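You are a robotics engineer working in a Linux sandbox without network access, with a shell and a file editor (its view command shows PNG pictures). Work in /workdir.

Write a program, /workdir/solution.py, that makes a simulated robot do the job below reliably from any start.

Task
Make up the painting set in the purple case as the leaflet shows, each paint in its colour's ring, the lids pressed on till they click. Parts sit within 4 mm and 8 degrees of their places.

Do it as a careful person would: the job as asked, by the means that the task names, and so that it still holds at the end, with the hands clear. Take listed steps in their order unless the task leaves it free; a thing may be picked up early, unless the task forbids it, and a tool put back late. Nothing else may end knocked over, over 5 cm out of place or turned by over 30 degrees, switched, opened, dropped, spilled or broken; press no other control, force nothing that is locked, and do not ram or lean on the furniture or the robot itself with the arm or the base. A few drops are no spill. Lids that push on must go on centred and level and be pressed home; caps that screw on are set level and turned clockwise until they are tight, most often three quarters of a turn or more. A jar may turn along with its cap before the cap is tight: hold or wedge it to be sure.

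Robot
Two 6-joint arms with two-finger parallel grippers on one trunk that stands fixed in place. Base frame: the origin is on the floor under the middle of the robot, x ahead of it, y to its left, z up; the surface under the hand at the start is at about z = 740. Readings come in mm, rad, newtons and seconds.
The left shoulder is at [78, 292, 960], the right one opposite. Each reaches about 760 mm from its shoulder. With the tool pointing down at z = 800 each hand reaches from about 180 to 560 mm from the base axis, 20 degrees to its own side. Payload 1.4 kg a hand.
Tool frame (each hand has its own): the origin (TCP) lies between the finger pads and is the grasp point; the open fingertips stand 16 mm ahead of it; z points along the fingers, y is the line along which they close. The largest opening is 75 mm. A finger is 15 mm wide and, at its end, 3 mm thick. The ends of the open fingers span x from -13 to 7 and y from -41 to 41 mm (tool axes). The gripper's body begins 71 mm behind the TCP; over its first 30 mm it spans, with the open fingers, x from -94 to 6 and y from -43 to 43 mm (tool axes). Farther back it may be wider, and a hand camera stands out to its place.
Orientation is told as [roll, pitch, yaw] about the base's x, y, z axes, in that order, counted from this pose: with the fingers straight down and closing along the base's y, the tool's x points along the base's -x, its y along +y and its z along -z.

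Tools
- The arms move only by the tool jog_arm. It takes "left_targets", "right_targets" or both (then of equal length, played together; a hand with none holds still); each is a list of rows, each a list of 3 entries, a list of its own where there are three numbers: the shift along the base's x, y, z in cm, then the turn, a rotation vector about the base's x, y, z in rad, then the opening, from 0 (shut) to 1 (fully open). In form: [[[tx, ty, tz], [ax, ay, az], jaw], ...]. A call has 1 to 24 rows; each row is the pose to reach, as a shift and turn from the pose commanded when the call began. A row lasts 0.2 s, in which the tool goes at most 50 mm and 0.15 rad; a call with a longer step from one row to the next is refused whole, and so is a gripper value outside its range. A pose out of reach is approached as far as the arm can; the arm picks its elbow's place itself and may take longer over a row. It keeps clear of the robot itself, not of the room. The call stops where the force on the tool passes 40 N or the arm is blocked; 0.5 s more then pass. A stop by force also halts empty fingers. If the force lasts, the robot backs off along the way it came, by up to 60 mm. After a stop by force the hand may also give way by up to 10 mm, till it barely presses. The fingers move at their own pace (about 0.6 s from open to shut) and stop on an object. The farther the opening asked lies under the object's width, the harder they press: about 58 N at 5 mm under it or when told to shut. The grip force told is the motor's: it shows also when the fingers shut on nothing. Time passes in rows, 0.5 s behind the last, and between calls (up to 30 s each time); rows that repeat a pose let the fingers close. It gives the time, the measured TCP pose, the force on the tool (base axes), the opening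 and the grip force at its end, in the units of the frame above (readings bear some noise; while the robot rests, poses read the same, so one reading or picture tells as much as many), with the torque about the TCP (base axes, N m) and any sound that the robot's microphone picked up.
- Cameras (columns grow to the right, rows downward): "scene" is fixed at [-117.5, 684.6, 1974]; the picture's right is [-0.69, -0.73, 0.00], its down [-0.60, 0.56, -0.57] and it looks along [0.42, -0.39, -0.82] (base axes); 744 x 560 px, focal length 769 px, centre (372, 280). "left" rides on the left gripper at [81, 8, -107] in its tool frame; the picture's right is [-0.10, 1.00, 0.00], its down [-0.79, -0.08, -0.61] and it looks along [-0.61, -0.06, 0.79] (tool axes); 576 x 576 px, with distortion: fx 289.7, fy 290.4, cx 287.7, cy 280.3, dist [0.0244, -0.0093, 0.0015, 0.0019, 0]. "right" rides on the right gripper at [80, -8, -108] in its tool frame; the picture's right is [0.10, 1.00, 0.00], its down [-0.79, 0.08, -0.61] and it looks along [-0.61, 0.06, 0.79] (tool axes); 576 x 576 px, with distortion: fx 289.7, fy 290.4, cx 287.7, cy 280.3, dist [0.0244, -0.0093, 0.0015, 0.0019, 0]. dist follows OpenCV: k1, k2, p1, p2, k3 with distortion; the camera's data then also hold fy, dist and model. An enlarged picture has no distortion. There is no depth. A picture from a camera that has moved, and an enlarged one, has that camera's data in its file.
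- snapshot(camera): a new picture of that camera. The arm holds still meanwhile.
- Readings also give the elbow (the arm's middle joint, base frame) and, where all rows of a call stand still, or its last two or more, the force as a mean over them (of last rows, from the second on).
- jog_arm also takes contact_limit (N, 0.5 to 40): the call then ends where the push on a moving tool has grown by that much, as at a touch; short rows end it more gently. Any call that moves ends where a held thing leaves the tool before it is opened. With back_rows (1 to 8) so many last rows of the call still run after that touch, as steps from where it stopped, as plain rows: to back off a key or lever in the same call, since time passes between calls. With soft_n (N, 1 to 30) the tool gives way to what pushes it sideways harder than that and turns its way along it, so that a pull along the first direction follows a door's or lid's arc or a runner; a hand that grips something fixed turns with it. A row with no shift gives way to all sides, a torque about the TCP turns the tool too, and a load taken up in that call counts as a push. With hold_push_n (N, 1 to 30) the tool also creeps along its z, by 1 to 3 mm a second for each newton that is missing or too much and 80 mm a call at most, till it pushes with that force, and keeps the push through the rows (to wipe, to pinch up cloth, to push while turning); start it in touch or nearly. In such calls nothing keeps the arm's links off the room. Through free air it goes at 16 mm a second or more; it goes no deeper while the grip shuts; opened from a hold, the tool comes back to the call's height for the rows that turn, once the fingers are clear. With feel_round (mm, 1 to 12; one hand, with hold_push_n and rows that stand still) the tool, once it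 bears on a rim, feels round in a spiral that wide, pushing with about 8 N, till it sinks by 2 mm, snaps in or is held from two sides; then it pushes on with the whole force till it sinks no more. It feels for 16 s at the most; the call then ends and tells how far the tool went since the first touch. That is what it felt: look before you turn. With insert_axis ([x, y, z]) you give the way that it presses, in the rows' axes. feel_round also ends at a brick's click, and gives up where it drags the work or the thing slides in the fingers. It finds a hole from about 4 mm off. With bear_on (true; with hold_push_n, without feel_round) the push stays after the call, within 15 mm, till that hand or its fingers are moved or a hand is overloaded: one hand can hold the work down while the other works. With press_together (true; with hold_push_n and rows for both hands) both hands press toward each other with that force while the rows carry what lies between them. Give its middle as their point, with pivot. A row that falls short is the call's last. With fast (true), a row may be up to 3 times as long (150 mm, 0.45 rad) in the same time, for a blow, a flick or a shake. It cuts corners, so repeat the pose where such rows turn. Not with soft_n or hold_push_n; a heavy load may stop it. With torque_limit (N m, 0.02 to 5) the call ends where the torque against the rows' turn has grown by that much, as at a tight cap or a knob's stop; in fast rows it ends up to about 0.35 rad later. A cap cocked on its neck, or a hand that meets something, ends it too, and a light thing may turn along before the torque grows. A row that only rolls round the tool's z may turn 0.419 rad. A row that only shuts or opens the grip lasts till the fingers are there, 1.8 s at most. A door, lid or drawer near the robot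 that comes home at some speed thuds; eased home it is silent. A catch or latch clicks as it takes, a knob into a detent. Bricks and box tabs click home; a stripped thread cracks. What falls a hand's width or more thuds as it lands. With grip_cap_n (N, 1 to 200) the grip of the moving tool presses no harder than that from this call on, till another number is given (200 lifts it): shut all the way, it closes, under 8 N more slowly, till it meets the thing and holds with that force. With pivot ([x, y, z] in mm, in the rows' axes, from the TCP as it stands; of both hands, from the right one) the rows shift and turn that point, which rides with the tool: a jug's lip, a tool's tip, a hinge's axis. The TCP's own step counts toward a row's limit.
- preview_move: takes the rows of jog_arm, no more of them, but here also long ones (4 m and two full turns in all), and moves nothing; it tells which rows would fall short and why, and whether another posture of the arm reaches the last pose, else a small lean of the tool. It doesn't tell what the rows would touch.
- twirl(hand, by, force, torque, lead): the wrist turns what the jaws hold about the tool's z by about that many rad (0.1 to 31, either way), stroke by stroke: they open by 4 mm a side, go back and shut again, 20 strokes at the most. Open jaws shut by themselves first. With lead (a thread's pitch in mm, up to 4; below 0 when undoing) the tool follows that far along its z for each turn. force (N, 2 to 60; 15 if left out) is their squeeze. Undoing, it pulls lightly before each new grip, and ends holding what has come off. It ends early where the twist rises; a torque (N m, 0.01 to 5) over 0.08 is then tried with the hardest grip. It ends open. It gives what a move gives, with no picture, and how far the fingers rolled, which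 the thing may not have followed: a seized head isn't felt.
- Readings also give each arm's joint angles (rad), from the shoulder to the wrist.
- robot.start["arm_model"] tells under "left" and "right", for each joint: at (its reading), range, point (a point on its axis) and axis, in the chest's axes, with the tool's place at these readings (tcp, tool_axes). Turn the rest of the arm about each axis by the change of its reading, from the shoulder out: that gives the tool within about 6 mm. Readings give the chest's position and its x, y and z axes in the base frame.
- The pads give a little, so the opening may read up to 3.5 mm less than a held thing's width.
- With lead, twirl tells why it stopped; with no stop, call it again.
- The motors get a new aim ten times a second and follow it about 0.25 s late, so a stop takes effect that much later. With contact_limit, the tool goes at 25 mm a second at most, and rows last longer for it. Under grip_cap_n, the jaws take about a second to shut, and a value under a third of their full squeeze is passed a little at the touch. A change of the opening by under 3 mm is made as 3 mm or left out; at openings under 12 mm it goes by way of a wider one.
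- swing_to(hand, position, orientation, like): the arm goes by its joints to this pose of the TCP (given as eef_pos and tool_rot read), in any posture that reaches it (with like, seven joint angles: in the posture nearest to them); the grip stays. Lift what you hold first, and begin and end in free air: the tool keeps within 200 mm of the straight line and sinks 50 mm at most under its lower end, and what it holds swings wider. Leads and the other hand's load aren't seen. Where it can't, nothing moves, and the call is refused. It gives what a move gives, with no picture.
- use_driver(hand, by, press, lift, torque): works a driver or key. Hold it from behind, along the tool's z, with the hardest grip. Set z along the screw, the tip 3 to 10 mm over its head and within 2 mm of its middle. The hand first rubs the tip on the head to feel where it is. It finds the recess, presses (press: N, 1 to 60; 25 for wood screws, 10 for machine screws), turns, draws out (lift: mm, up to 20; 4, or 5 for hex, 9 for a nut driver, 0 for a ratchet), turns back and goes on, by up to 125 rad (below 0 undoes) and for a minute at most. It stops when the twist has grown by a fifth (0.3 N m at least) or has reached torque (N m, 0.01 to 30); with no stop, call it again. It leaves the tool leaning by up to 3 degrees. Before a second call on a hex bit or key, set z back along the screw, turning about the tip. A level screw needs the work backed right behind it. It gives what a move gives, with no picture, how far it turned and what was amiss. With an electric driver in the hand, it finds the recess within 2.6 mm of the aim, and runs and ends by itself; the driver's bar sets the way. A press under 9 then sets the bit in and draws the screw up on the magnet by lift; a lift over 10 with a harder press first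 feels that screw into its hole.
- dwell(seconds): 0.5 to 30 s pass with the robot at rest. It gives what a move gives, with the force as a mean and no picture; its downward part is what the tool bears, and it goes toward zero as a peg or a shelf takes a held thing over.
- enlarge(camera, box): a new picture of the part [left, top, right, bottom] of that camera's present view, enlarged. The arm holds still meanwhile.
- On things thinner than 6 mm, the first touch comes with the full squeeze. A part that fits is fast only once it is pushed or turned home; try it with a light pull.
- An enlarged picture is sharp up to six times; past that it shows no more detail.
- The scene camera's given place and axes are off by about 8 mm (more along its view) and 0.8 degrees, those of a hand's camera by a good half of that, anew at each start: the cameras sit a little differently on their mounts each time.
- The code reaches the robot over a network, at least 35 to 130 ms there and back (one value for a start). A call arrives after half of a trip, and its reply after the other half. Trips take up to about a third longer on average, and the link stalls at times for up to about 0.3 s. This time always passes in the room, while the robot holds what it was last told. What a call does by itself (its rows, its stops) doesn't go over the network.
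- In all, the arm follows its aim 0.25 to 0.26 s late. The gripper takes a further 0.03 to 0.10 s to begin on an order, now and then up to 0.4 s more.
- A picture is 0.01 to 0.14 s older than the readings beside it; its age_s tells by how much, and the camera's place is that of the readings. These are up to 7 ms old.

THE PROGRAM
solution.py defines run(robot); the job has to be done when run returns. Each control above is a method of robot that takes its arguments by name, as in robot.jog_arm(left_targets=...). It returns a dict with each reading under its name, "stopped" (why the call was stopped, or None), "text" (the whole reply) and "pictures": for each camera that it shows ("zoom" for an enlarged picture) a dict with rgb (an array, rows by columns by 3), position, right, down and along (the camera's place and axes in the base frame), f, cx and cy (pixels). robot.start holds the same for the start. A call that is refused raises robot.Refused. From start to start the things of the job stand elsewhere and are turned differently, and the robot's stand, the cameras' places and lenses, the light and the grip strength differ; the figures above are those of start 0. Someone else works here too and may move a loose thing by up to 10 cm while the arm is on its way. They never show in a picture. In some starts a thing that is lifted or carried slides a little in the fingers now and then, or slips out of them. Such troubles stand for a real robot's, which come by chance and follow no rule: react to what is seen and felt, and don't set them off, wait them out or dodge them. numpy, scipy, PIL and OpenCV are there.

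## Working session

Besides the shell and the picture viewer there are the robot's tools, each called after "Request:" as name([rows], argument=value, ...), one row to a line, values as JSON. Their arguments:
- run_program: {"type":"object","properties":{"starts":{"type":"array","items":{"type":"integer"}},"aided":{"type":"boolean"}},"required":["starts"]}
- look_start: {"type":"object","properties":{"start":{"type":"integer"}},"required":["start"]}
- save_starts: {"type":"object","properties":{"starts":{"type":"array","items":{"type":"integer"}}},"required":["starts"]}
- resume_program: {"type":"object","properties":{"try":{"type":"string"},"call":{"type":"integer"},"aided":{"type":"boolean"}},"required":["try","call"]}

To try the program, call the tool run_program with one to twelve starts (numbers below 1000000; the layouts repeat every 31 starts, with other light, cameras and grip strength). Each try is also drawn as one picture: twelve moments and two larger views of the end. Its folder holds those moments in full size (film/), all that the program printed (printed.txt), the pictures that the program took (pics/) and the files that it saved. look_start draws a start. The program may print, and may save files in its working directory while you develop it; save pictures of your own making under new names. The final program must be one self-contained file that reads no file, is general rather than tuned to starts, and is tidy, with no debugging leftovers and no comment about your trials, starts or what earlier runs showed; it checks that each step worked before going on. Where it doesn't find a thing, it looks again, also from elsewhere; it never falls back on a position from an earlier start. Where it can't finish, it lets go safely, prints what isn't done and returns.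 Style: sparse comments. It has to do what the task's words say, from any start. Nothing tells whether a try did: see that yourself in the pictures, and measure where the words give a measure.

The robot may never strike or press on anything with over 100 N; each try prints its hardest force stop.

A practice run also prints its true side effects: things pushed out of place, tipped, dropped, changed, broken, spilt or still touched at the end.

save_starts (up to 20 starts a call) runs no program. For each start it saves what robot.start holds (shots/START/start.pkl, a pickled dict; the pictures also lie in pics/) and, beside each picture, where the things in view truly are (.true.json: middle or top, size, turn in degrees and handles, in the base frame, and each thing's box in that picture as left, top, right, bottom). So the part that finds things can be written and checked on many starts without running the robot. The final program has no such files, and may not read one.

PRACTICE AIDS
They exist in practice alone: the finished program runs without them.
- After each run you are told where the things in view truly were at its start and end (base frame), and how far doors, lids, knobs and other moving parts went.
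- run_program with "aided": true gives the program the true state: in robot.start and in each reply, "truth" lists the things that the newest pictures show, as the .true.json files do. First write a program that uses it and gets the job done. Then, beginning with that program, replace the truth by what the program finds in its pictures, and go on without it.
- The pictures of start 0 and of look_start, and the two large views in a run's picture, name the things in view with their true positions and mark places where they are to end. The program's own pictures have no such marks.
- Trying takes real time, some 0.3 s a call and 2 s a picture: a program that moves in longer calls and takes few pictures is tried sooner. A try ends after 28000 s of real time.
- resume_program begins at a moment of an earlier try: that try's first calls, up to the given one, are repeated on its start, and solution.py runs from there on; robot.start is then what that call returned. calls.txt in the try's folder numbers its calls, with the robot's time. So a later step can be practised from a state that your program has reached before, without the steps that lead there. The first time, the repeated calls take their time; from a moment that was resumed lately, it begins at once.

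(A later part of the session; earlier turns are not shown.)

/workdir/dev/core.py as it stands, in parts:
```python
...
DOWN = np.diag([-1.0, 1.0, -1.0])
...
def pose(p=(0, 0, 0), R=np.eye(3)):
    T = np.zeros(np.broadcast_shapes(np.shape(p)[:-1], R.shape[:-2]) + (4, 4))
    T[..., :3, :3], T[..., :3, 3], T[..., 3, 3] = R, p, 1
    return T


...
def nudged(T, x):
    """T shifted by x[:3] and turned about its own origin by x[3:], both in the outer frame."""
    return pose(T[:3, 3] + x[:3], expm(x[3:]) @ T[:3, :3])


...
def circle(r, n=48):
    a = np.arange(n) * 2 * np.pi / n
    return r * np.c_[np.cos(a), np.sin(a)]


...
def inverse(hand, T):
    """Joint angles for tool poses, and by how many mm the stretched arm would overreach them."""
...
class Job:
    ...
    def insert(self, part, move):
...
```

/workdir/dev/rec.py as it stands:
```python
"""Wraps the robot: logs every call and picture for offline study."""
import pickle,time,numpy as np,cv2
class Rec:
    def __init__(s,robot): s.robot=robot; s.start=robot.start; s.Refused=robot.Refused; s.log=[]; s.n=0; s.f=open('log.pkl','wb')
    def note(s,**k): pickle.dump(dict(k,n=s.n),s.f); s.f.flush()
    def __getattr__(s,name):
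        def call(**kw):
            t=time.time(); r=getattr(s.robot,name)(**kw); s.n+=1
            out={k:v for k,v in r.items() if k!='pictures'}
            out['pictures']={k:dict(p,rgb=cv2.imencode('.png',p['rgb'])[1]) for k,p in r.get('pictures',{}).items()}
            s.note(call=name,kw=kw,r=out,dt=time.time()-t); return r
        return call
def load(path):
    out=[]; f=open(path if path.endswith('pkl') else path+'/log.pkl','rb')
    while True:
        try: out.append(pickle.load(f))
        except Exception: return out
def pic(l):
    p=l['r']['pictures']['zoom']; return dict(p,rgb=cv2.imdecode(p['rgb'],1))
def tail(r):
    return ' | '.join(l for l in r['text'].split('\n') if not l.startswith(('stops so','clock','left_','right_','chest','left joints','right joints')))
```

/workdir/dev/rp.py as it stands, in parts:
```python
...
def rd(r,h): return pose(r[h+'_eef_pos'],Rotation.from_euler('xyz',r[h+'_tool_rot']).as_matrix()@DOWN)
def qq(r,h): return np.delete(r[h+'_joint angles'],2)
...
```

Request:
run_program(starts=[6,11,12,22], aided=true)

```text
start 6: the program ran to its end; ended at 572 s after 275 calls; force stops 1, the hardest at 40 N; side effects: none; picture: runs/015_start6/film.png
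truly, at the start (base frame, mm): painting set case middle [419.0, 75.0, 749.0], turned -90.0 degrees; chunky plaster star middle [629.0, 511.0, 749.0], turned -34.0 degrees; chunky plaster butterfly middle [607.0, 71.0, 749.0], turned 142.0 degrees; chunky plaster daisy middle [295.0, 531.0, 749.0], turned -39.0 degrees; chunky plaster frog middle [581.0, 198.0, 749.0], turned 118.0 degrees; chunky plaster heart middle [251.0, 171.0, 749.0], turned 8.0 degrees; chunky plaster paw middle [551.0, 441.0, 751.0], turned 137.0 degrees; red paint pot middle [502.0, -152.0, 755.0], turned -141.0 degrees; yellow paint pot middle [378.0, -234.0, 755.0], turned -24.0 degrees; green paint pot middle [627.0, -52.0, 755.0], turned -46.0 degrees; blue paint pot middle [264.0, 47.0, 755.0], turned -75.0 degrees; pink paint pot middle [252.0, -224.0, 755.0], turned -60.0 degrees; chunky paint brush middle [272.0, 400.0, 757.0], turned -174.0 degrees; chunky paint brush middle [316.0, 405.0, 757.0], turned -174.0 degrees; paint pot lid middle [249.0, -68.0, 746.0], turned 59.0 degrees; paint pot lid middle [660.0, -230.0, 746.0], turned -151.0 degrees
truly, at the end (base frame, mm): painting set case middle [412.0, 81.0, 749.0], turned -90.0 degrees; chunky plaster star middle [629.0, 511.0, 749.0], turned -34.0 degrees; chunky plaster butterfly middle [607.0, 71.0, 749.0], turned 142.0 degrees; chunky plaster daisy middle [414.0, 13.0, 757.0], turned -148.0 degrees; chunky plaster frog middle [353.0, 150.0, 757.0], turned -90.0 degrees; chunky plaster heart middle [251.0, 171.0, 749.0], turned 8.0 degrees; chunky plaster paw middle [551.0, 441.0, 751.0], turned 137.0 degrees; red paint pot middle [502.0, -152.0, 755.0], turned -141.0 degrees; yellow paint pot middle [481.0, 137.0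, 763.0], turned -15.0 degrees; green paint pot middle [627.0, -52.0, 755.0], turned -46.0 degrees; blue paint pot middle [480.0, 24.0, 763.0], turned -35.0 degrees; pink paint pot middle [479.0, -31.0, 763.0], turned -69.0 degrees; chunky paint brush middle [272.0, 400.0, 757.0], turned -174.0 degrees; chunky paint brush middle [316.0, 405.0, 757.0], turned -174.0 degrees; paint pot lid middle [481.0, 137.0, 775.0], turned -32.0 degrees; paint pot lid middle [660.0, -230.0, 746.0], turned -151.0 degrees
[-1.   0.5 -3.2] [-4.9 -3.9 -0.8] [-0.4, 0.7, 10.2] the left tool went since the first touch: [0.1, -0.3, 0.7]
[185] PLAN lid [249.8 -73.2] left 0.00 yellow 4.00
[187] PLAN lid [246.5 -73.6] left 0.00 yellow 4.00
[193] in hand [ 1.2 -0.   0.5] [-0.5  0.2 -0. ] 0.97 0.60
[197] in hand [0.  0.1 0.1] [ 0.   0.2 -0. ] 0.94 0.60
   lid inject [-2.   1.5] over [-2.5 -0.1 12.1] [-0.1  0.  -0. ] [1.4, -2.1, 1.9]
     felt 8 18s [2.2 0.8 7. ] [-0.4 -2.6 -0.4] [-3.1, 0.0, 11.0] the left tool went since the first touch: [5.5, 1.1, -2.0]
[204] in hand [ 0.1 -0.1  0.2] [-0.8  0.2  0. ] 0.93 0.60
   lid inject [-0. -0.] over [-0.3  0.4 11.2] [0.  0.2 0.1] [0.4, -0.1, 0.1]
     felt 25 19s [ 0.6  1.9 -1.4] [-0.1 -1.4  0. ] [-1.3, -1.5, 10.8] the left tool went since the first touch: [-0.3, 0.0, -0.2]
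     pressed [ 0.9  1.4 -5.7] [ 0.5 -1.1  0.1] [-7.2, 2.0, 24.4] heard: snap
[213] PLAN lid [ 319.3 -145.6] left 0.00 blue 4.00
[215] PLAN lid [ 316.8 -146.4] left 0.00 blue 4.00
[224] in hand [0.8 0.7 0.1] [0.1 0.  0. ] 0.98 0.60
[228] in hand [-0.  -0.   0.1] [ 0.1 -0.  -0. ] 0.97 0.59
   lid inject [-0.7  3.4] over [-0.9  4.2  9.5] [0.4 0.5 0.1] [2.9, -1.7, -0.4]
     felt 8 14s [-2.5 -1.1  0.4] [-1.  -1.1  0.2] [3.9, -1.5, 1.2] the left tool went since the first touch: [-0.3, -2.6, -8.5] | heard: snap | stopped in row 2 (left hand): it sank and bears again, or is held from two sides; CMD=MEAS
[235] in hand [-0.  -0.1  0. ] [-0.1  0.1  0. ] 0.99 0.59
   lid inject [ 0. -0.] over [-0.6 -0.8 12.3] [ 0.   0.4 -0.1] [-7.0, 3.8, 0.5]
     felt 25 19s [ 0.8  0.9 -2.2] [-1.4 -0.4  0.3] [0.9, -0.1, 10.1] the left tool went since the first touch: [-0.2, 0.0, 0.2]
     pressed [ 0.1 -0.7 -6.2] [-2.2  0.2 -0.4] [-4.2, 4.4, 22.7] 
[244] PLAN lid [ 469.  -231.7] right 10.00 pink 5.51
[249] PLAN lid [ 470.7 -228.7] right 10.00 pink 4.01
[255] in hand [ 0.5 -0.4 -0.3] [-0.3 -0.4  0. ] 0.99 0.60
[259] in hand [ 0.2  0.1 -0.2] [ 0.3 -0.4 -0. ] 0.95 0.60
   lid inject [ 1.2 -2.2] over [ 0.5 -0.9 10.4] [-0.2 -0.   0.2] [7.9, 3.9, -0.5]
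     felt 8 19s [ 0.9 -1.9 -0. ] [ 1.5 -1.1 -0.1] [-8.3, -4.8, 10.0] the right tool went since the first touch: [-0.3, 0.1, -0.3]
[266] in hand [ 0.2 -0.2 -0. ] [-0.1 -0.   0. ] 0.83 0.60
   lid inject [ 0. -0.] over [ 0.2  0.1 15.5] [ 0.1 -0.3 -0. ] [-1.7, -0.6, 0.5]
     felt 25 18s [-0.5  2.9  6.8] [ 1.7 -2.8  0.9] [-7.6, -5.7, 10.0] the right tool went since the first touch: [-0.4, 0.6, 0.4]
     pressed [0.9 2.2 4.6] [ 1.7 -2.8  0.5] [-7.4, -5.2, 22.6]

start 11: the program crashed; ended at 274 s after 144 calls; force stops 0; side effects: none; picture: runs/015_start11/film.png
truly, at the start (base frame, mm): painting set case middle [463.0, 108.0, 749.0], turned 164.0 degrees; chunky plaster star middle [445.0, 329.0, 752.0], turned -18.0 degrees; chunky plaster butterfly middle [347.0, 522.0, 749.0], turned -118.0 degrees; chunky plaster daisy middle [665.0, 380.0, 749.0], turned 109.0 degrees; chunky plaster frog middle [411.0, 394.0, 752.0], turned -170.0 degrees; chunky plaster heart middle [512.0, 463.0, 752.0], turned -128.0 degrees; chunky plaster paw middle [649.0, 496.0, 749.0], turned -149.0 degrees; red paint pot middle [526.0, -110.0, 755.0], turned -43.0 degrees; yellow paint pot middle [635.0, -278.0, 755.0], turned -65.0 degrees; green paint pot middle [285.0, -76.0, 755.0], turned -90.0 degrees; blue paint pot middle [407.0, -81.0, 755.0], turned -71.0 degrees; pink paint pot middle [606.0, -187.0, 755.0], turned -139.0 degrees; chunky paint brush middle [285.0, 335.0, 757.0], turned -180.0 degrees; chunky paint brush middle [329.0, 335.0, 757.0], turned -180.0 degrees; paint pot lid middle [411.0, -169.0, 746.0], turned -51.0 degrees; paint pot lid middle [624.0, -85.0, 746.0], turned -99.0 degrees
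truly, at the end (base frame, mm): painting set case middle [451.0, 117.0, 749.0], turned 165.0 degrees; chunky plaster star middle [445.0, 329.0, 752.0], turned -18.0 degrees; chunky plaster butterfly middle [442.0, 121.0, 765.0], turned 154.0 degrees; chunky plaster daisy middle [665.0, 380.0, 749.0], turned 109.0 degrees; chunky plaster frog middle [411.0, 394.0, 752.0], turned -171.0 degrees; chunky plaster heart middle [465.0, 178.0, 757.0], turned 165.0 degrees; chunky plaster paw middle [649.0, 496.0, 749.0], turned -149.0 degrees; red paint pot middle [526.0, -110.0, 755.0], turned -43.0 degrees; yellow paint pot middle [635.0, -278.0, 755.0], turned -65.0 degrees; green paint pot middle [444.0, 44.0, 771.0], turned 135.0 degrees; blue paint pot middle [393.0, 61.0, 771.0], turned 164.0 degrees; pink paint pot middle [338.0, 71.0, 771.0], turned -175.0 degrees; chunky paint brush middle [285.0, 335.0, 757.0], turned -180.0 degrees; chunky paint brush middle [329.0, 335.0, 757.0], turned -180.0 degrees; paint pot lid middle [411.0, -169.0, 746.0], turned -51.0 degrees; paint pot lid middle [624.0, -85.0, 746.0], turned -99.0 degrees
heart [513.  465.1] left 0.00 heart 1.00
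[75] in hand [0.1 0.3 0.3] [-0.8 -0.7  0.2] 0.97 0.65
[78] in hand [ 0. -0. -0.] [-0.1  0.1 -0. ] 0.89 0.65
   heart inject [-1.6 -2. ] over [-2.2 -2.3  9.7] [0.2 0.5 0.1] [2.5, -0.8, -0.1]
     felt 12 18s [-0.   0.5  3.5] [ 1.1 -2.1  1.4] [-0.1, 0.3, 12.5] the left tool went since the first touch: [1.9, 1.6, -4.0]
[85] in hand [-0.8 -1.8  0. ] [-5.6  2.4  0.3] 0.86 0.66
   heart inject [-0. -0.] over [-2.4  0.1  8.6] [0.1 0.7 0.2] [-1.8, 2.0, -0.3]
     felt 12 18s [-1.4  1.1  3.8] [ 0.4 -4.   0.6] [-4.9, 1.2, 11.1] the left tool went since the first touch: [-0.2, 0.1, 1.4]
[93] PLAN green [285.1 -76.1] left 0.00 green 0.00
[95] PLAN green [284.1 -77.2] left 0.00 green 0.00
[104] in hand [-0.3  0.3 -0. ] [-0.2  0.2  0. ] 0.87 0.55
[107] in hand [-0.1 -0.1 -0.1] [-0.1  0.1  0. ] 0.85 0.56
[108] no case left 78 0.19
green the case is not where it was
[109] PLAN blue [408.1 -81.2] left 19.00 blue 0.11
[111] PLAN blue [408.6 -82.3] left 19.00 blue 0.11
[120] in hand [ 3.7 -0.  -1. ] [ 0.2  3.1 -0. ] 0.84 0.62
[123] in hand [1.9 2.3 3.5] [-2.2  1.7  0. ] 0.88 0.60
[124] no case left 52 0.16
blue the case is not where it was
[125] PLAN pink [ 607.4 -186.7] right 19.00 pink 1.61
[130] PLAN pink [ 605.  -185.5] right 19.00 pink 0.11
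[139] in hand [2.  0.  0.2] [-0.  -0.1  0. ] 0.88 0.60
[142] in hand [ 0.1  0.  -0.1] [ 0.1 -0.3 -0. ] 0.77 0.60
[143] no case right 117 0.29
pink the case is not where it was
Traceback (most recent call last):
  File "solution.py", line 1900, in run
    try: robot.job.run()
         ~~~~~~~~~~~~~^^
  File "solution.py", line 1891, in _run
    do(['lid'],len(self.places('lid')))
    ~~^^^^^^^^^^^^^^^^^^^^^^^^^^^^^^^^^
  File "solution.py", line 1886, in do
    for p in sorted([p for m in names for p in self.world.loose(m)],key=cost)[:n]:
             ~~~~~~^^^^^^^^^^^^^^^^^^^^^^^^^^^^^^^^^^^^^^^^^^^^^^^^^^^^^^^^^^
  File "solution.py", line 1884, in <lambda>
    cost=lambda p:getattr(self.planner.plan(p,self.places(p.model.name)),'cost',99)
                          ~~~~~~~~~~~~~~~~~^^^^^^^^^^^^^^^^^^^^^^^^^^^^^
  File "solution.py", line 1402, in plan
    goals = np.concatenate([home(model, place) @ g.twins for place in places])
ValueError: need at least one array to concatenate

start 12: the program ran to its end; ended at 357 s after 225 calls; force stops 1, the hardest at 40 N; side effects: none; picture: runs/015_start12/film.png
truly, at the start (base frame, mm): painting set case middle [369.0, -25.0, 749.0], turned -90.0 degrees; chunky plaster star middle [366.0, 365.0, 752.0], turned -179.0 degrees; chunky plaster butterfly middle [528.0, 16.0, 749.0], turned 147.0 degrees; chunky plaster daisy middle [447.0, 414.0, 751.0], turned 154.0 degrees; chunky plaster frog middle [578.0, 350.0, 749.0], turned 82.0 degrees; chunky plaster heart middle [340.0, 191.0, 752.0], turned -35.0 degrees; red paint pot middle [571.0, -163.0, 755.0], turned 35.0 degrees; yellow paint pot middle [563.0, -438.0, 755.0], turned 174.0 degrees; green paint pot middle [363.0, -234.0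, 755.0], turned -88.0 degrees; blue paint pot middle [638.0, -305.0, 755.0], turned 142.0 degrees; pink paint pot middle [432.0, -366.0, 755.0], turned -85.0 degrees; chunky paint brush middle [202.0, 290.0, 757.0], turned 174.0 degrees; chunky paint brush middle [246.0, 286.0, 757.0], turned 174.0 degrees; paint pot lid middle [266.0, -297.0, 746.0], turned 90.0 degrees; paint pot lid middle [554.0, -98.0, 746.0], turned 164.0 degrees; paint pot lid middle [371.0, -326.0, 746.0], turned 50.0 degrees
truly, at the end (base frame, mm): painting set case middle [369.0, -24.0, 749.0], turned -90.0 degrees; chunky plaster star middle [366.0, 365.0, 752.0], turned -179.0 degrees; chunky plaster butterfly middle [528.0, 16.0, 749.0], turned 147.0 degrees; chunky plaster daisy middle [372.0, -91.0, 757.0], turned -29.0 degrees; chunky plaster frog middle [578.0, 350.0, 749.0], turned 82.0 degrees; chunky plaster heart middle [307.0, -25.0, 757.0], turned -91.0 degrees; chunky plaster paw middle [381.0, 490.0, 749.0], turned 97.0 degrees; red paint pot middle [571.0, -163.0, 755.0], turned 35.0 degrees; yellow paint pot middle [563.0, -438.0, 755.0], turned 174.0 degrees; green paint pot middle [438.0, -24.0, 763.0], turned -148.0 degrees; blue paint pot middle [638.0, -305.0, 755.0], turned 142.0 degrees; pink paint pot middle [432.0, -366.0, 755.0], turned -85.0 degrees; chunky paint brush middle [202.0, 290.0, 757.0], turned 174.0 degrees; chunky paint brush middle [246.0, 286.0, 757.0], turned 174.0 degrees; paint pot lid middle [438.0, -24.0, 775.0], turned 32.0 degrees; paint pot lid middle [554.0, -98.0, 746.0], turned 164.0 degrees
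 heart [331.9 203.5] left 0.00 heart 1.00
[77] PLAN heart [333.4 198.5] left 0.00 heart 1.00
[84] in hand [-0.  -0.3  0.7] [-0.1  0.2  0.4] 0.97 0.67
[87] in hand [ 0.6 -0.7  0. ] [-0.5 -0.4  2.2] 0.92 0.65
   heart inject [-0.1  3.5] over [0.1 4.3 8.8] [0.1 0.1 0.1] [0.9, -1.6, 0.5]
     felt 12 4s [0.4 1.3 2.8] [ 0.  -0.1 -0. ] [0.2, -0.4, -0.3] the left tool went since the first touch: [1.5, -2.1, -5.4] | stopped in row 2 (left hand): it sank and bears again, or is held from two sides; CMD=MEAS
[94] in hand [-0.9  0.8  0.3] [3.3 3.4 0.2] 0.96 0.64
   heart inject [0. 0.] over [-0.5  0.9  8.6] [0.2 0.2 0.2] [1.7, -2.3, -0.7]
     felt 12 18s [2.3 0.4 2.6] [-0.7 -0.4  0.1] [-4.6, 4.1, 10.7] the left tool went since the first touch: [0.0, 0.1, 0.0]
[102] PLAN yellow [ 558.5 -431.1] right 0.00 yellow 1.50
yellow it is not where it was
[108] PLAN green [ 356.6 -227.8] right 0.00 green 0.00
[110] PLAN green [ 358.2 -226.4] right 0.00 green 0.00
[116] in hand [-0.2 -0.6 -0. ] [-0.2  0.3  0. ] 0.97 0.56
[119] in hand [ 0.  -0.1 -0.2] [-0.1  0.  -0. ] 0.93 0.57
   green inject [ 2.  -1.5] over [ 2.1 -1.7  9.8] [-0.1  0.2 -0.3] [0.2, 0.1, -0.3]
     felt 12 18s [ 2.4 -3.3  3. ] [ 5.3 -1.9  0.4] [-3.2, 1.2, 11.6] the right tool went since the first touch: [-0.1, 0.9, -0.7]
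[126] in hand [ 1.1 -2.1  0.4] [-5.2 -3.4  0.1] 0.90 0.56
   green inject [-0.  0.] over [-2.2 -1.7  8.7] [-0.3  0.3 -0.2] [2.0, 1.4, 0.6]
     felt 12 19s [-0.6  0.9 -4.5] [ 2.5  0.4 -0.5] [-1.1, -1.2, 11.0] the right tool went since the first touch: [-0.3, 0.4, 0.2]
[134] PLAN pink [ 426.7 -360.3] right 0.00 pink 0.00
pink it is not where it was
[137] PLAN lid [ 260.1 -292.4] right 0.00 green 4.00
[139] PLAN lid [ 261.8 -292.1] right 0.00 green 4.00
[145] in hand [ 0.1 -0.9 -0.1] [ 0.3  1.1 -0. ] 0.98 0.61
[149] in hand [-0.1  0.1  0.4] [-0.9 -0.5  0. ] 0.96 0.59
   lid inject [-2.5  0.4] over [-2.  -0.8 12.7] [-0.1 -0.2 -0.1] [0.0, 0.1, 0.5]
     felt 8 18s [-1.7  1.6 -1.8] [ 2.9 -2.9 -1. ] [3.4, -0.3, 9.8] the right tool went since the first touch: [-0.2, 0.2, -0.1]
[156] in hand [-0. -0.  0.] [-0.1  0.   0. ] 0.97 0.59
   lid inject [ 0. -0.] over [ 0.4  0.2 11.3] [-0.2 -0.1  0. ] [-0.2, 0.5, 0.7]
     felt 25 16s [-1.8  0.6 -0.1] [2.7 0.7 0.2] [3.1, 0.6, 2.8] the right tool went since the first touch: [-1.1, -1.7, -8.3] | heard: snap | stopped in row 2 (right hand): it sank and bears again, or is held from two sides; CMD=MEAS
     pressed [-1.3  1.4 -5.4] [3.2 0.8 0.2] [-2.2, -3.4, 18.6]

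start 22: the program ran to its end; ended at 305 s after 202 calls; force stops 3, the hardest at 40 N; side effects: none; picture: runs/015_start22/film.png
truly, at the start (base frame, mm): painting set case middle [447.0, -70.0, 749.0], turned 86.0 degrees; chunky plaster star middle [423.0, 165.0, 752.0], turned -60.0 degrees; chunky plaster butterfly middle [273.0, 87.0, 749.0], turned -173.0 degrees; chunky plaster daisy middle [633.0, 242.0, 749.0], turned 116.0 degrees; chunky plaster frog middle [633.0, 120.0, 749.0], turned 19.0 degrees; chunky plaster heart middle [650.0, 365.0, 749.0], turned 149.0 degrees; red paint pot middle [549.0, -357.0, 755.0], turned 23.0 degrees; yellow paint pot middle [576.0, -422.0, 755.0], turned 154.0 degrees; green paint pot middle [474.0, -550.0, 755.0], turned -61.0 degrees; blue paint pot middle [238.0, -350.0, 755.0], turned 153.0 degrees; pink paint pot middle [346.0, -301.0, 755.0], turned -79.0 degrees; chunky paint brush middle [268.0, 197.0, 757.0], turned 177.0 degrees; chunky paint brush middle [312.0, 195.0, 757.0], turned 177.0 degrees; paint pot lid middle [269.0, -412.0, 746.0], turned 76.0 degrees; paint pot lid middle [487.0, -449.0, 746.0], turned 125.0 degrees; paint pot lid middle [354.0, -448.0, 746.0], turned -79.0 degrees
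truly, at the end (base frame, mm): painting set case middle [440.0, -61.0, 749.0], turned 86.0 degrees; chunky plaster star middle [423.0, 165.0, 752.0], turned -60.0 degrees; chunky plaster butterfly middle [438.0, -63.0, 757.0], turned 88.0 degrees; chunky plaster daisy middle [442.0, 6.0, 757.0], turned 26.0 degrees; chunky plaster frog middle [633.0, 120.0, 749.0], turned 19.0 degrees; chunky plaster heart middle [650.0, 365.0, 749.0], turned 149.0 degrees; chunky plaster paw middle [357.0, 441.0, 749.0], turned -37.0 degrees; red paint pot middle [364.0, -168.0, 763.0], turned 79.0 degrees; yellow paint pot middle [571.0, -388.0, 755.0], turned -177.0 degrees; green paint pot middle [474.0, -550.0, 755.0], turned -61.0 degrees; blue paint pot middle [238.0, -350.0, 755.0], turned 153.0 degrees; pink paint pot middle [346.0, -301.0, 755.0], turned -79.0 degrees; chunky paint brush middle [268.0, 197.0, 757.0], turned 177.0 degrees; chunky paint brush middle [312.0, 195.0, 757.0], turned 177.0 degrees; paint pot lid middle [269.0, -412.0, 746.0], turned 76.0 degrees; paint pot lid middle [487.0, -449.0, 746.0], turned 125.0 degrees

     felt 12 18s [1.7 1.9 3.2] [-0.2  0.7  0.4] [0.0, -1.7, 9.6] the right tool went since the first touch: [3.8, 0.8, -3.1]
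[60] in hand [-0.4  0.1  0.2] [0.3 1.8 0.2] 0.91 0.72
   butterfly inject [-0.  0.] over [-1.2  0.1 10.2] [-0.2 -0.   0.1] [0.0, 0.9, 0.0]
     felt 12 18s [-2.9  0.5  6.4] [ 1.1 -1.4  0.6] [0.0, -1.3, 10.8] the right tool went since the first touch: [-0.4, 0.1, 0.4]
[68] PLAN daisy [638.7 239.6] left 27.00 daisy 3.01
[73] PLAN daisy [613.9 240.4] left 27.00 daisy 1.47
[82] in hand [ 2.2 -0.4  0.5] [-0.3 -1.   0.1] 0.95 0.66
[85] in hand [0.1 0.1 0.1] [-0.4 -0.4  0.1] 0.70 0.64
   daisy inject [-0.7 -3.4] over [-0.5 -4.2 10.1] [-0.2 -0.2  0.2] [-4.9, 3.5, 0.7]
     felt 12 18s [ 2.8 -1.9  5.9] [-7.6 -6.5 -0.2] [1.9, -0.7, 10.2] the left tool went since the first touch: [0.6, 0.7, -1.0]
[92] in hand [-0.   0.   0.5] [-1.9  0.  -0.2] 0.84 0.64
   daisy inject [0. 0.] over [0.5 1.2 9.6] [ 0.1 -0.   0.1] [6.7, -4.1, -1.7]
     felt 12 18s [0.7 0.5 4.2] [-1.8 -0.5  0.5] [-5.0, 3.0, 11.7] the left tool went since the first touch: [-0.1, 0.0, 0.0]
[100] PLAN red [ 553.9 -360.1] right 0.00 red 1.50
[105] PLAN red [ 575.2 -363.7] right 0.00 red 0.00
[107] PLAN red [ 561.4 -358.2] right 0.00 red 0.00
[109] PLAN red [ 561. -362.] right 0.00 red 0.00
[115] in hand [0.2 0.6 1.1] [-0.3 -0.3 -0. ] 0.93 0.54
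[118] in hand [-0.   0.1  0. ] [ 0.1 -0.  -0. ] 0.92 0.54
   red inject [-2.4  0.7] over [-3.3  0.5  9.3] [ 0.1  0.2 -0.2] [-2.0, -1.1, 0.6]
     felt 12 18s [-2.8  1.1  5.9] [-2.3 -0.9  0.5] [-1.2, -1.1, 12.0] the right tool went since the first touch: [0.6, 0.7, 0.5]
[125] in hand [-0.1  0.2  0.1] [ 1.1  0.1 -0. ] 0.94 0.54
   red inject [-0. -0.] over [-1.8 -0.8  8.9] [-0.1  0.7 -0. ] [-0.1, -0.1, -0.6]
     felt 12 18s [-0.5  1.  -2.2] [-1.6 -1.7  0.7] [-1.9, -0.8, 9.4] the right tool went since the first touch: [-0.1, 0.3, 0.4]
[133] PLAN yellow [ 580.8 -425.1] right 0.00 yellow 0.00
[135] PLAN yellow [ 594.7 -426. ] right 0.00 yellow 0.00
yellow stopped on the way: stopped in row 10 (right hand): the force on the tool passed its limit at 40 N (the readings are from after the stop); the commanded pose is now the measured one
[137] PLAN green [ 478.5 -553.1] right 0.00 green 0.00
green stopped on the way: stopped in row 2 (right hand): the force on the tool passed its limit at 40 N (the readings are from after the stop); the commanded pose is now the measured one
[139] PLAN lid [ 274.3 -415.5] right 0.00 red 4.00
lid it is not where it was
```

```bash
cd /workdir; for s in 6 11; do echo == $s; grep -v "in hand\|PLAN" runs/015_start$s/printed.txt | cut -c1-230 | head -34; done; python3 - <<'E'
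import sys; sys.path.insert(0,'/workdir/dev')
from rec import *
import glob
for d in sorted(glob.glob('/workdir/runs/015*')):
  for l in load(d):
    if 'call' in l and l['call'] not in('enlarge','preview_move') and ('limit' in tail(l['r']) or 'reach' in tail(l['r'])): print(d[-11:],l['n'],l['call'],tail(l['r'])[:100])
E
```

```text
== 6
   daisy inject [ 1.6 -1.9] over [ 1.5 -2.9  8.9] [ 0.1 -0.1 -0.2] [-6.1, 6.7, 0.6]
     felt 12 18s [ 3.2 -1.4  5.9] [-2.  -2.4  0.6] [-3.6, 2.5, 9.1] the left tool went since the first touch: [0.1, 0.5, -0.3]
   daisy inject [ 0. -0.] over [-1.2  0.7  8.7] [0.3 0.2 0.1] [-0.7, 0.4, 1.5]
     felt 12 18s [-0.4  1.7  0. ] [-1.2 -2.   1. ] [-1.2, -0.9, 10.4] the left tool went since the first touch: [-0.7, 0.1, 0.6]
   frog inject [ 2.1 -1.4] over [ 0.1 -0.8  8.6] [0.2 0.4 0.1] [-2.5, 1.9, 1.6]
     felt 12 18s [ 0.8 -2.3 -1.3] [1.3 0.4 0.2] [-0.1, 5.8, 12.2] the left tool went since the first touch: [1.4, 0.9, -6.4]
   frog inject [ 0. -0.] over [-2.   0.5  8.7] [ 0.3  0.2 -0.1] [0.3, 1.8, 0.5]
     felt 12 10s [ 1.  -0.8  0.7] [-0.1  1.5 -0.1] [0.3, 0.2, -0.4] the left tool went since the first touch: [3.1, -1.1, -6.3] | stopped in row 2 (left hand): it sank and bears again, or is held from two sides; CMD=MEAS
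   blue inject [-1.4  2.1] over [-2.8  1.   8.3] [ 0.3  0.3 -0.2] [6.8, -3.3, -0.6]
     felt 12 18s [-4.8 -0.6  4.7] [-2.1 -1.3 -0.4] [3.2, -0.9, 10.3] the left tool went since the first touch: [-0.1, -0.6, 0.5]
   blue inject [-0.  0.] over [-1.5  1.3  7.2] [0.3 0.4 0.1] [0.9, -0.6, 0.0]
     felt 12 4s [-0.5 -0.2 -1.2] [ 0.1  0.1 -0.2] [0.9, 0.0, 0.6] the left tool went since the first touch: [0.5, -1.5, -7.7] | stopped in row 2 (left hand): it sank and bears again, or is held from two sides; CMD=MEAS
   pink inject [-0.1 -3.5] over [-1.2 -2.5  9.6] [ 0.3  0.2 -0.1] [-3.8, 3.1, 0.3]
     felt 12 18s [-1.7 -0.9  2.5] [-4.8 -4.8 -0.9] [-4.0, 2.9, 10.5] the left tool went since the first touch: [-0.8, 0.2, -1.1]
   pink inject [0. 0.] over [-1.1  1.   7. ] [ 0.4  0.4 -0.1] [6.7, -6.1, -1.2]
     felt 12 19s [-1.4 -0.7 -3.7] [-1.  -0.5  0.6] [4.4, -1.6, 10.9] the left tool went since the first touch: [-0.2, 0.0, 0.0]
   yellow inject [-1.2  3.3] over [-0.5  4.2  8.8] [0.3 0.  0.1] [-0.3, -0.9, 0.5]
     felt 12 11s [-3.   1.7  0.1] [-4.7 -3.2 -0.4] [-0.3, 0.1, 0.1] the left tool went since the first touch: [-2.4, -1.6, -7.5] | stopped in row 2 (left hand): it sank and bears again, or is held from two sides; CMD=MEAS
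   yellow inject [0. 0.] over [-1.9 -0.3  8.8] [0.5 0.2 0. ] [0.6, 0.2, 2.5]
     felt 12 18s [-1.   0.5 -3.2] [-4.9 -3.9 -0.8] [-0.4, 0.7, 10.2] the left tool went since the first touch: [0.1, -0.3, 0.7]
   lid inject [-2.   1.5] over [-2.5 -0.1 12.1] [-0.1  0.  -0. ] [1.4, -2.1, 1.9]
     felt 8 18s [2.2 0.8 7. ] [-0.4 -2.6 -0.4] [-3.1, 0.0, 11.0] the left tool went since the first touch: [5.5, 1.1, -2.0]
   lid inject [-0. -0.] over [-0.3  0.4 11.2] [0.  0.2 0.1] [0.4, -0.1, 0.1]
     felt 25 19s [ 0.6  1.9 -1.4] [-0.1 -1.4  0. ] [-1.3, -1.5, 10.8] the left tool went since the first touch: [-0.3, 0.0, -0.2]
     pressed [ 0.9  1.4 -5.7] [ 0.5 -1.1  0.1] [-7.2, 2.0, 24.4] heard: snap
   lid inject [-0.7  3.4] over [-0.9  4.2  9.5] [0.4 0.5 0.1] [2.9, -1.7, -0.4]
     felt 8 14s [-2.5 -1.1  0.4] [-1.  -1.1  0.2] [3.9, -1.5, 1.2] the left tool went since the first touch: [-0.3, -2.6, -8.5] | heard: snap | stopped in row 2 (left hand): it sank and bears again, or is held from two sides; CMD=
   lid inject [ 0. -0.] over [-0.6 -0.8 12.3] [ 0.   0.4 -0.1] [-7.0, 3.8, 0.5]
     felt 25 19s [ 0.8  0.9 -2.2] [-1.4 -0.4  0.3] [0.9, -0.1, 10.1] the left tool went since the first touch: [-0.2, 0.0, 0.2]
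     pressed [ 0.1 -0.7 -6.2] [-2.2  0.2 -0.4] [-4.2, 4.4, 22.7] 
   lid inject [ 1.2 -2.2] over [ 0.5 -0.9 10.4] [-0.2 -0.   0.2] [7.9, 3.9, -0.5]
     felt 8 19s [ 0.9 -1.9 -0. ] [ 1.5 -1.1 -0.1] [-8.3, -4.8, 10.0] the right tool went since the first touch: [-0.3, 0.1, -0.3]
   lid inject [ 0. -0.] over [ 0.2  0.1 15.5] [ 0.1 -0.3 -0. ] [-1.7, -0.6, 0.5]
     felt 25 18s [-0.5  2.9  6.8] [ 1.7 -2.8  0.9] [-7.6, -5.7, 10.0] the right tool went since the first touch: [-0.4, 0.6, 0.4]
== 11
   butterfly inject [0.9 2.3] over [ 1.   3.1 10.2] [ 0.  -0.1  0.1] [3.9, -2.9, -0.1]
     felt 12 18s [0.7 4.4 6. ] [-2.7 -2.4 -1.1] [-1.3, -5.2, 10.6] the left tool went since the first touch: [-0.3, -0.1, 1.4]
   butterfly inject [0. 0.] over [-0.1 -1.6 10.5] [-0.2  0.3 -0. ] [1.0, -1.3, 0.4]
     felt 12 18s [-4.  -3.9  8.1] [-0.8 -9.9 -1.1] [4.2, -1.2, 10.4] the left tool went since the first touch: [-0.4, -0.5, 0.4]
   heart inject [-1.6 -2. ] over [-2.2 -2.3  9.7] [0.2 0.5 0.1] [2.5, -0.8, -0.1]
     felt 12 18s [-0.   0.5  3.5] [ 1.1 -2.1  1.4] [-0.1, 0.3, 12.5] the left tool went since the first touch: [1.9, 1.6, -4.0]
   heart inject [-0. -0.] over [-2.4  0.1  8.6] [0.1 0.7 0.2] [-1.8, 2.0, -0.3]
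     felt 12 18s [-1.4  1.1  3.8] [ 0.4 -4.   0.6] [-4.9, 1.2, 11.1] the left tool went since the first touch: [-0.2, 0.1, 1.4]
[108] no case left 78 0.19
green the case is not where it was
[124] no case left 52 0.16
blue the case is not where it was
[143] no case right 117 0.29
pink the case is not where it was
Traceback (most recent call last):
  File "solution.py", line 1900, in run
    try: robot.job.run()
         ~~~~~~~~~~~~~^^
  File "solution.py", line 1891, in _run
    do(['lid'],len(self.places('lid')))
    ~~^^^^^^^^^^^^^^^^^^^^^^^^^^^^^^^^^
  File "solution.py", line 1886, in do
    for p in sorted([p for m in names for p in self.world.loose(m)],key=cost)[:n]:
             ~~~~~~^^^^^^^^^^^^^^^^^^^^^^^^^^^^^^^^^^^^^^^^^^^^^^^^^^^^^^^^^^
  File "solution.py", line 1884, in <lambda>
    cost=lambda p:getattr(self.planner.plan(p,self.places(p.model.name)),'cost',99)
                          ~~~~~~~~~~~~~~~~~^^^^^^^^^^^^^^^^^^^^^^^^^^^^^
  File "solution.py", line 1402, in plan
    goals = np.concatenate([home(model, place) @ g.twins for place in places])
ValueError: need at least one array to concatenate
015_start12 72 jog_arm left hand out of reach, approached as far as the arm can: row 1 (row 1: the arm can't take that pose
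015_start12 162 jog_arm stopped in row 1 (right hand): the force on the tool passed its limit at 40 N (the readings are from
015_start22 130 jog_arm stopped in row 1 (right hand): the force on the tool passed its limit at 40 N (the readings are from
015_start22 136 jog_arm stopped in row 10 (right hand): the force on the tool passed its limit at 40 N (the readings are fro
015_start22 138 jog_arm stopped in row 2 (right hand): the force on the tool passed its limit at 40 N (the readings are from
/015_start6 272 jog_arm stopped in row 1 (right hand): the force on the tool passed its limit at 40 N (the readings are from
```

```bash
cd /workdir && cat dev/plot.py | head -30; cat > dev/l3.py <<'E'
"""Small-move response of each joint."""
import sys; sys.path.insert(0,'/workdir/dev')
from rp import *
def series(name):
    d=glob.glob('/workdir/runs/'+name+'*')[0]; aim={}; prev={}; out=[]
    for l in load(d):
        if 'call' not in l or l['call'] in('enlarge','preview_move'): continue
        r,kw=l['r'],l['kw']
        if l['call']=='swing_to':
            h=kw['hand']; aim[h]=pose(kw['position'],Rotation.from_euler('xyz',kw['orientation']).as_matrix()@DOWN); prev[h]=r; continue
        if l['call']!='jog_arm': continue
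        h='left' if 'left_targets' in kw else 'right'
        if r['stopped'] or 'reach' in r['text'] or 'hold_push_n' in kw: aim.pop(h,None)
        if h not in aim: continue
        Ts=[aim[h]]+[nudged(aim[h],np.r_[np.array(t[0])*10,t[1]]) for t in kw[h+'_targets']]
        c=inverse(h,np.array(Ts))[0]; aim[h]=Ts[-1]
        fq=lambda r:inverse(h,rd(r,h))[0]
        out.append(dict(n=l['n'],h=h,c=c,q0=fq(prev[h]),q1=fq(r),r0=qq(prev[h],h),r1=qq(r,h),f=r[h+'_force'],dt=r['clock']-prev[h]['clock'],z=r[h+'_eef_pos'][2],run=name)); prev[h]=r
    return out
if __name__=='__main__':
    S=[s for n in ('011_start21','011_start26','011_start30','011_start6','012_start21','012_start6') for s in series(n)]
    print(len(S),'fine vs read',np.std([s['q1']-s['r1'] for s in S],0)*1000,np.mean([s['q1']-s['r1'] for s in S],0)*1000)
    S=[s for s in S if len(s['c'])==2 and abs(s['f'][2])<3]
    print(len(S))
    im=np.full((800,1200,3),255,np.uint8)
    for j in range(6):
        ox,oy=200+400*(j%3),200+400*(j//3)
        for k in range(-12,13,2):
            cv2.line(im,(ox+15*k,oy-180),(ox+15*k,oy+180),(220,220,220) if k else (0,0,0)); cv2.line(im,(ox-180,oy+15*k),(ox+180,oy+15*k),(220,220,220) if k else (0,0,0))
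        for s in S:
            cv2.circle(im,(int(ox+15000*(s['c'][-1,j]-s['q0'][j])),int(oy-15000*(s['q1'][j]-s['q0'][j]))),2,(255,0,0) if s['h']=='left' else (0,0,255),-1)
    cv2.imwrite('/tmp/m.png',im)
E
python3 dev/l3.py
```

```text
import numpy as np,cv2
def panel(series,W=340,H=300,title='',line=True):
    im=np.full((H,W,3),255,np.uint8); X=np.concatenate([np.asarray(s[0],float) for s in series]);Y=np.concatenate([np.asarray(s[1],float) for s in series])
    x0,x1,y0,y1=np.nanmin(X),np.nanmax(X)+1e-9,np.nanmin(Y),np.nanmax(Y)+1e-9
    f=lambda x,y:(int(30+(x-x0)/(x1-x0)*(W-40)),int(H-20-(y-y0)/(y1-y0)*(H-40)))
    if y0<0<y1: cv2.line(im,f(x0,0),f(x1,0),(200,200,200))
    if x0<0<x1: cv2.line(im,f(0,y0),f(0,y1),(200,200,200))
    for s,c in zip(series,[(220,0,0),(0,0,220),(0,150,0),(200,120,0),(150,0,150),(0,150,150)]):
        P=[f(x,y) for x,y in zip(*s) if np.isfinite(x+y)]
        if line: cv2.polylines(im,[np.array(P)],False,c,1,cv2.LINE_AA)
        for p in P: cv2.circle(im,p,2,c,-1)
    cv2.putText(im,f'{title} x[{x0:.3g},{x1:.3g}] y[{y0:.3g},{y1:.3g}]',(3,12),0,.4,(0,0,0)); return im
484 fine vs read [0.7 1.1 1.8 1.5 0.9 0.9] [ 0.  -0.  -0.1  0.  -0.1 -0. ]
170
```

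View /tmp/m.png

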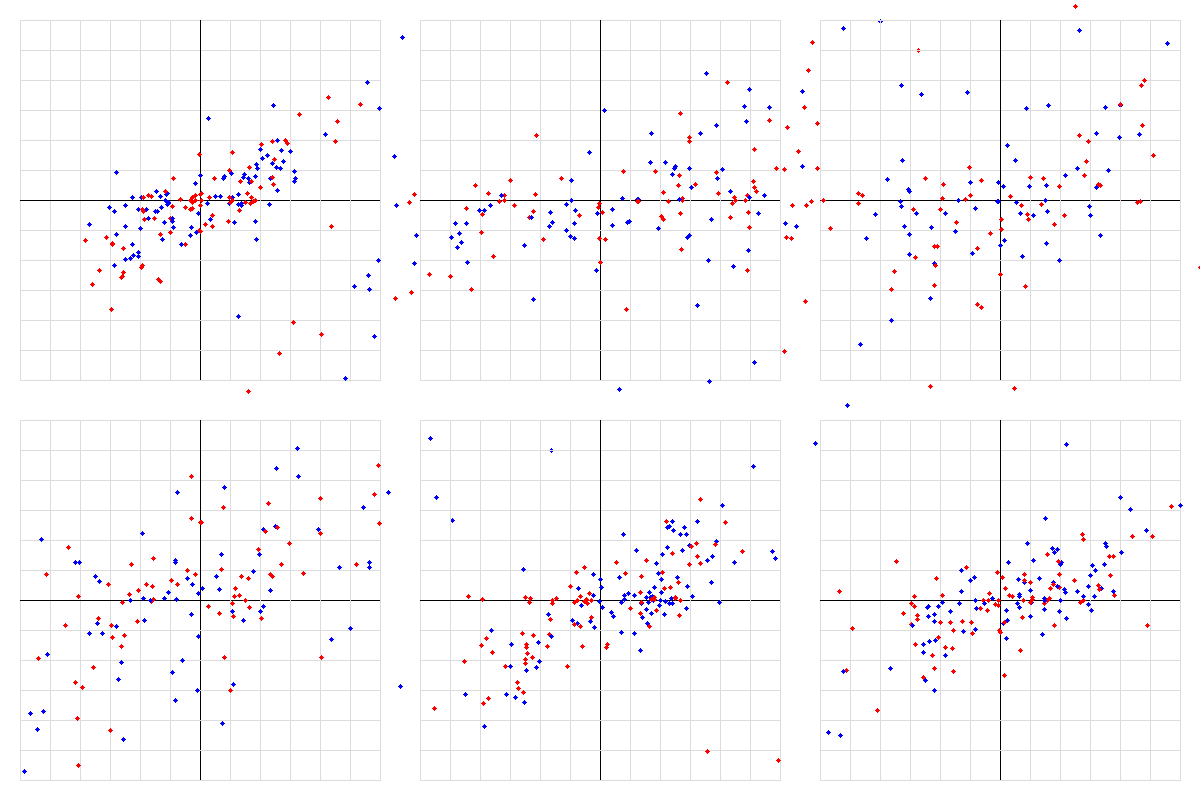

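```bash
cd /workdir && sed -i "s/s\['c'\]\[-1,j\]-s\['q0'\]\[j\]/s['c'][-1,j]-s['r0'][j]/; s/s\['q1'\]\[j\]-s\['q0'\]\[j\]/s['r1'][j]-s['r0'][j]+np.random.uniform(-2e-4,2e-4)/" dev/l3.py && python3 dev/l3.py; python3 - <<'E'
import sys; sys.path.insert(0,'/workdir/dev')
from l3 import *
S=series('012_start21')
for s in S[8:40]:
    print(s['n'],s['h'][0],len(s['c'])-1,'dc',((s['c'][-1]-s['c'][0])*1000).round().astype(int),'lag',((s['c'][-1]-s['r1'])*1000).round(1),'dq',((s['r1']-s['r0'])*1000).round().astype(int))
E
```

```text
484 fine vs read [0.7 1.1 1.8 1.5 0.9 0.9] [ 0.  -0.  -0.1  0.  -0.1 -0. ]
170
23 r 7 dc [-430 -656 1212 -974 -497  348] lag [ -3.9  -8.8  10.9 -10.2  -2.9   8.6] dq [-429 -635 1190 -960 -491  336]
25 r 10 dc [ 904   18  -28    2 1334 1805] lag [ 2.2  5.1 -7.6  9.6  3.2  6.8] dq [ 898    4   -9  -18 1328 1807]
27 r 7 dc [ -432   684 -1265  1001  -507   332] lag [-2.4  3.3 -3.1  3.1 -0.1  3.9] dq [ -427   686 -1270  1007  -504   335]
29 r 7 dc [ -669  -805  1071  -387  -155 -1245] lag [-4.  -8.5  8.6  4.8 -5.  -8.7] dq [ -667  -793  1059  -389  -150 -1232]
42 r 8 dc [ 948  267  229 -321  -19  857] lag [ 9.4  6.8  7.3 -7.7 -6.4  9. ] dq [ 944  272  216 -310   -3  854]
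44 r 1 dc [0 0 0 0 0 0] lag [ 9.4  6.8  3.3 -5.7 -1.4 11. ] dq [ 0  0  4 -2 -5 -2]
51 l 5 dc [ 275  685 -436  -74   -8  722] lag [ 5.4  8.7 -5.6 -0.3 -1.9  4.8] dq [ 272  679 -436  -77   -7  723]
53 l 1 dc [  7  23  27 -44   5  33] lag [ 5.8  7.8  2.6 -5.6  3.1 10.8] dq [  7  24  19 -39   0  27]
54 l 3 dc [ -1  63  32 -95   0   0] lag [ 4.7 11.8 -2.8 -4.1  3.4  4.1] dq [  0  59  37 -96   0   7]
56 l 2 dc [  2   6   3 -11   1  -5] lag [ 4.3 10.6 -2.6  2.   4.  -0.4] dq [  2   7   3 -17   0  -1]
57 l 1 dc [0 0 0 0 0 0] lag [ 2.3  4.6 -2.6  2.   0.   3.6] dq [ 2  6  0  0  4 -4]
59 l 3 dc [ -2 -62 -22  75  -1  -2] lag [ 2.3 -8.8 -5.6  3.7 -0.9  1.1] dq [ -2 -49 -19  73   0   0]
60 l 24 dc [  483     9   -66    80    22 -1719] lag [ 2.7 -4.8 -3.9  6.3  4.  -5.9] dq [  483     5   -68    77    17 -1712]
61 l 4 dc [  57  -30   41  -18   10 -256] lag [ 3.7 -5.3  0.5 -0.1  5.1 -4.2] dq [  56  -30   37  -12    9 -258]
64 l 4 dc [  5  61  18 -62   3   7] lag [ 2.   8.5  1.6  0.7  4.6 -0.4] dq [  7  47  17 -63   3   3]
65 l 1 dc [-6  2 -5  6  1 -4] lag [-1.4  5.  -1.  -0.8  5.5 -3.8] dq [-3  6 -2  7  0 -1]
66 l 1 dc [  5 -12   2  -5   1  -1] lag [ 1.3 -7.3  6.3 -9.9  6.4 -0.7] dq [ 2  0 -5  4  0 -4]
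68 l 4 dc [ -1  28  10 -26  -5   6] lag [ 1.9 13.   5.  -9.2 -0.8  5.7] dq [ -2   8  11 -27   2   0]
69 l 1 dc [0 0 0 0 0 0] lag [  1.9  13.    7.  -16.2   1.2   1.7] dq [ 0  0 -2  7 -2  4]
70 l 3 dc [ -5 -93 -55 140   1  -5] lag [  1.4 -10.8  -0.7   1.7  -0.3   0.4] dq [ -4 -69 -47 122   2  -4]
72 l 22 dc [-1201   -22    48   -51   -23  1557] lag [-2.3 -0.5 -7.3  5.6 -1.9  2.1] dq [-1197   -32    55   -55   -21  1555]
74 l 1 dc [ -1  47   8 -46   7 -15] lag [-1.   4.2 -3.1  1.9  1.1 -2.7] dq [ -2  42   4 -42   4 -10]
75 l 3 dc [  1  64  33 -94  -4   3] lag [-2.   3.7  5.5 -6.4 -0.8 -0.5] dq [  2  65  24 -86  -2   1]
77 l 2 dc [  6   1   7 -10   1  -1] lag [ 0.4  4.6  1.2  0.3  0.7 -2. ] dq [  4   0  11 -17   0   0]
78 l 1 dc [0 0 0 0 0 0] lag [-0.6  1.6  3.2 -1.7 -2.3 -2. ] dq [ 1  3 -2  2  3  0]
80 l 3 dc [  1 -61 -25  76   3   4] lag [-1.6 -9.4 -2.7 -0.4 -1.3 -1.8] dq [  2 -50 -19  75   2   4]
81 l 24 dc [  679    95  -213   125    -9 -1075] lag [  2.4   9.8 -14.2  11.5   3.3  -5.2] dq [  675    76  -201   113   -14 -1072]
82 l 14 dc [ 307  280 -549  262  -10 -861] lag [ 3.8  2.9 -5.8  6.6  1.8  0.9] dq [ 306  287 -557  267   -9 -867]
85 l 3 dc [  4  18  61 -84  17   8] lag [ 4.5 11.1 -6.8  4.5  7.4  6.4] dq [  3  10  62 -82  11   3]
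87 l 5 dc [ -2  12  12 -25  -1   0] lag [ 0.3 13.6 -1.7 -3.   4.6  4. ] dq [  2  10   7 -17   2   2]
88 l 1 dc [0 0 0 0 0 0] lag [ 2.3 14.6 -1.7  4.   4.6  6. ] dq [-2 -1  0 -7  0 -2]
89 l 3 dc [ -4 -64 -76 119  -5  -8] lag [ -1.   -2.9 -14.9  11.9  -0.3  -0.8] dq [ -1 -47 -63 111   0  -1]
```

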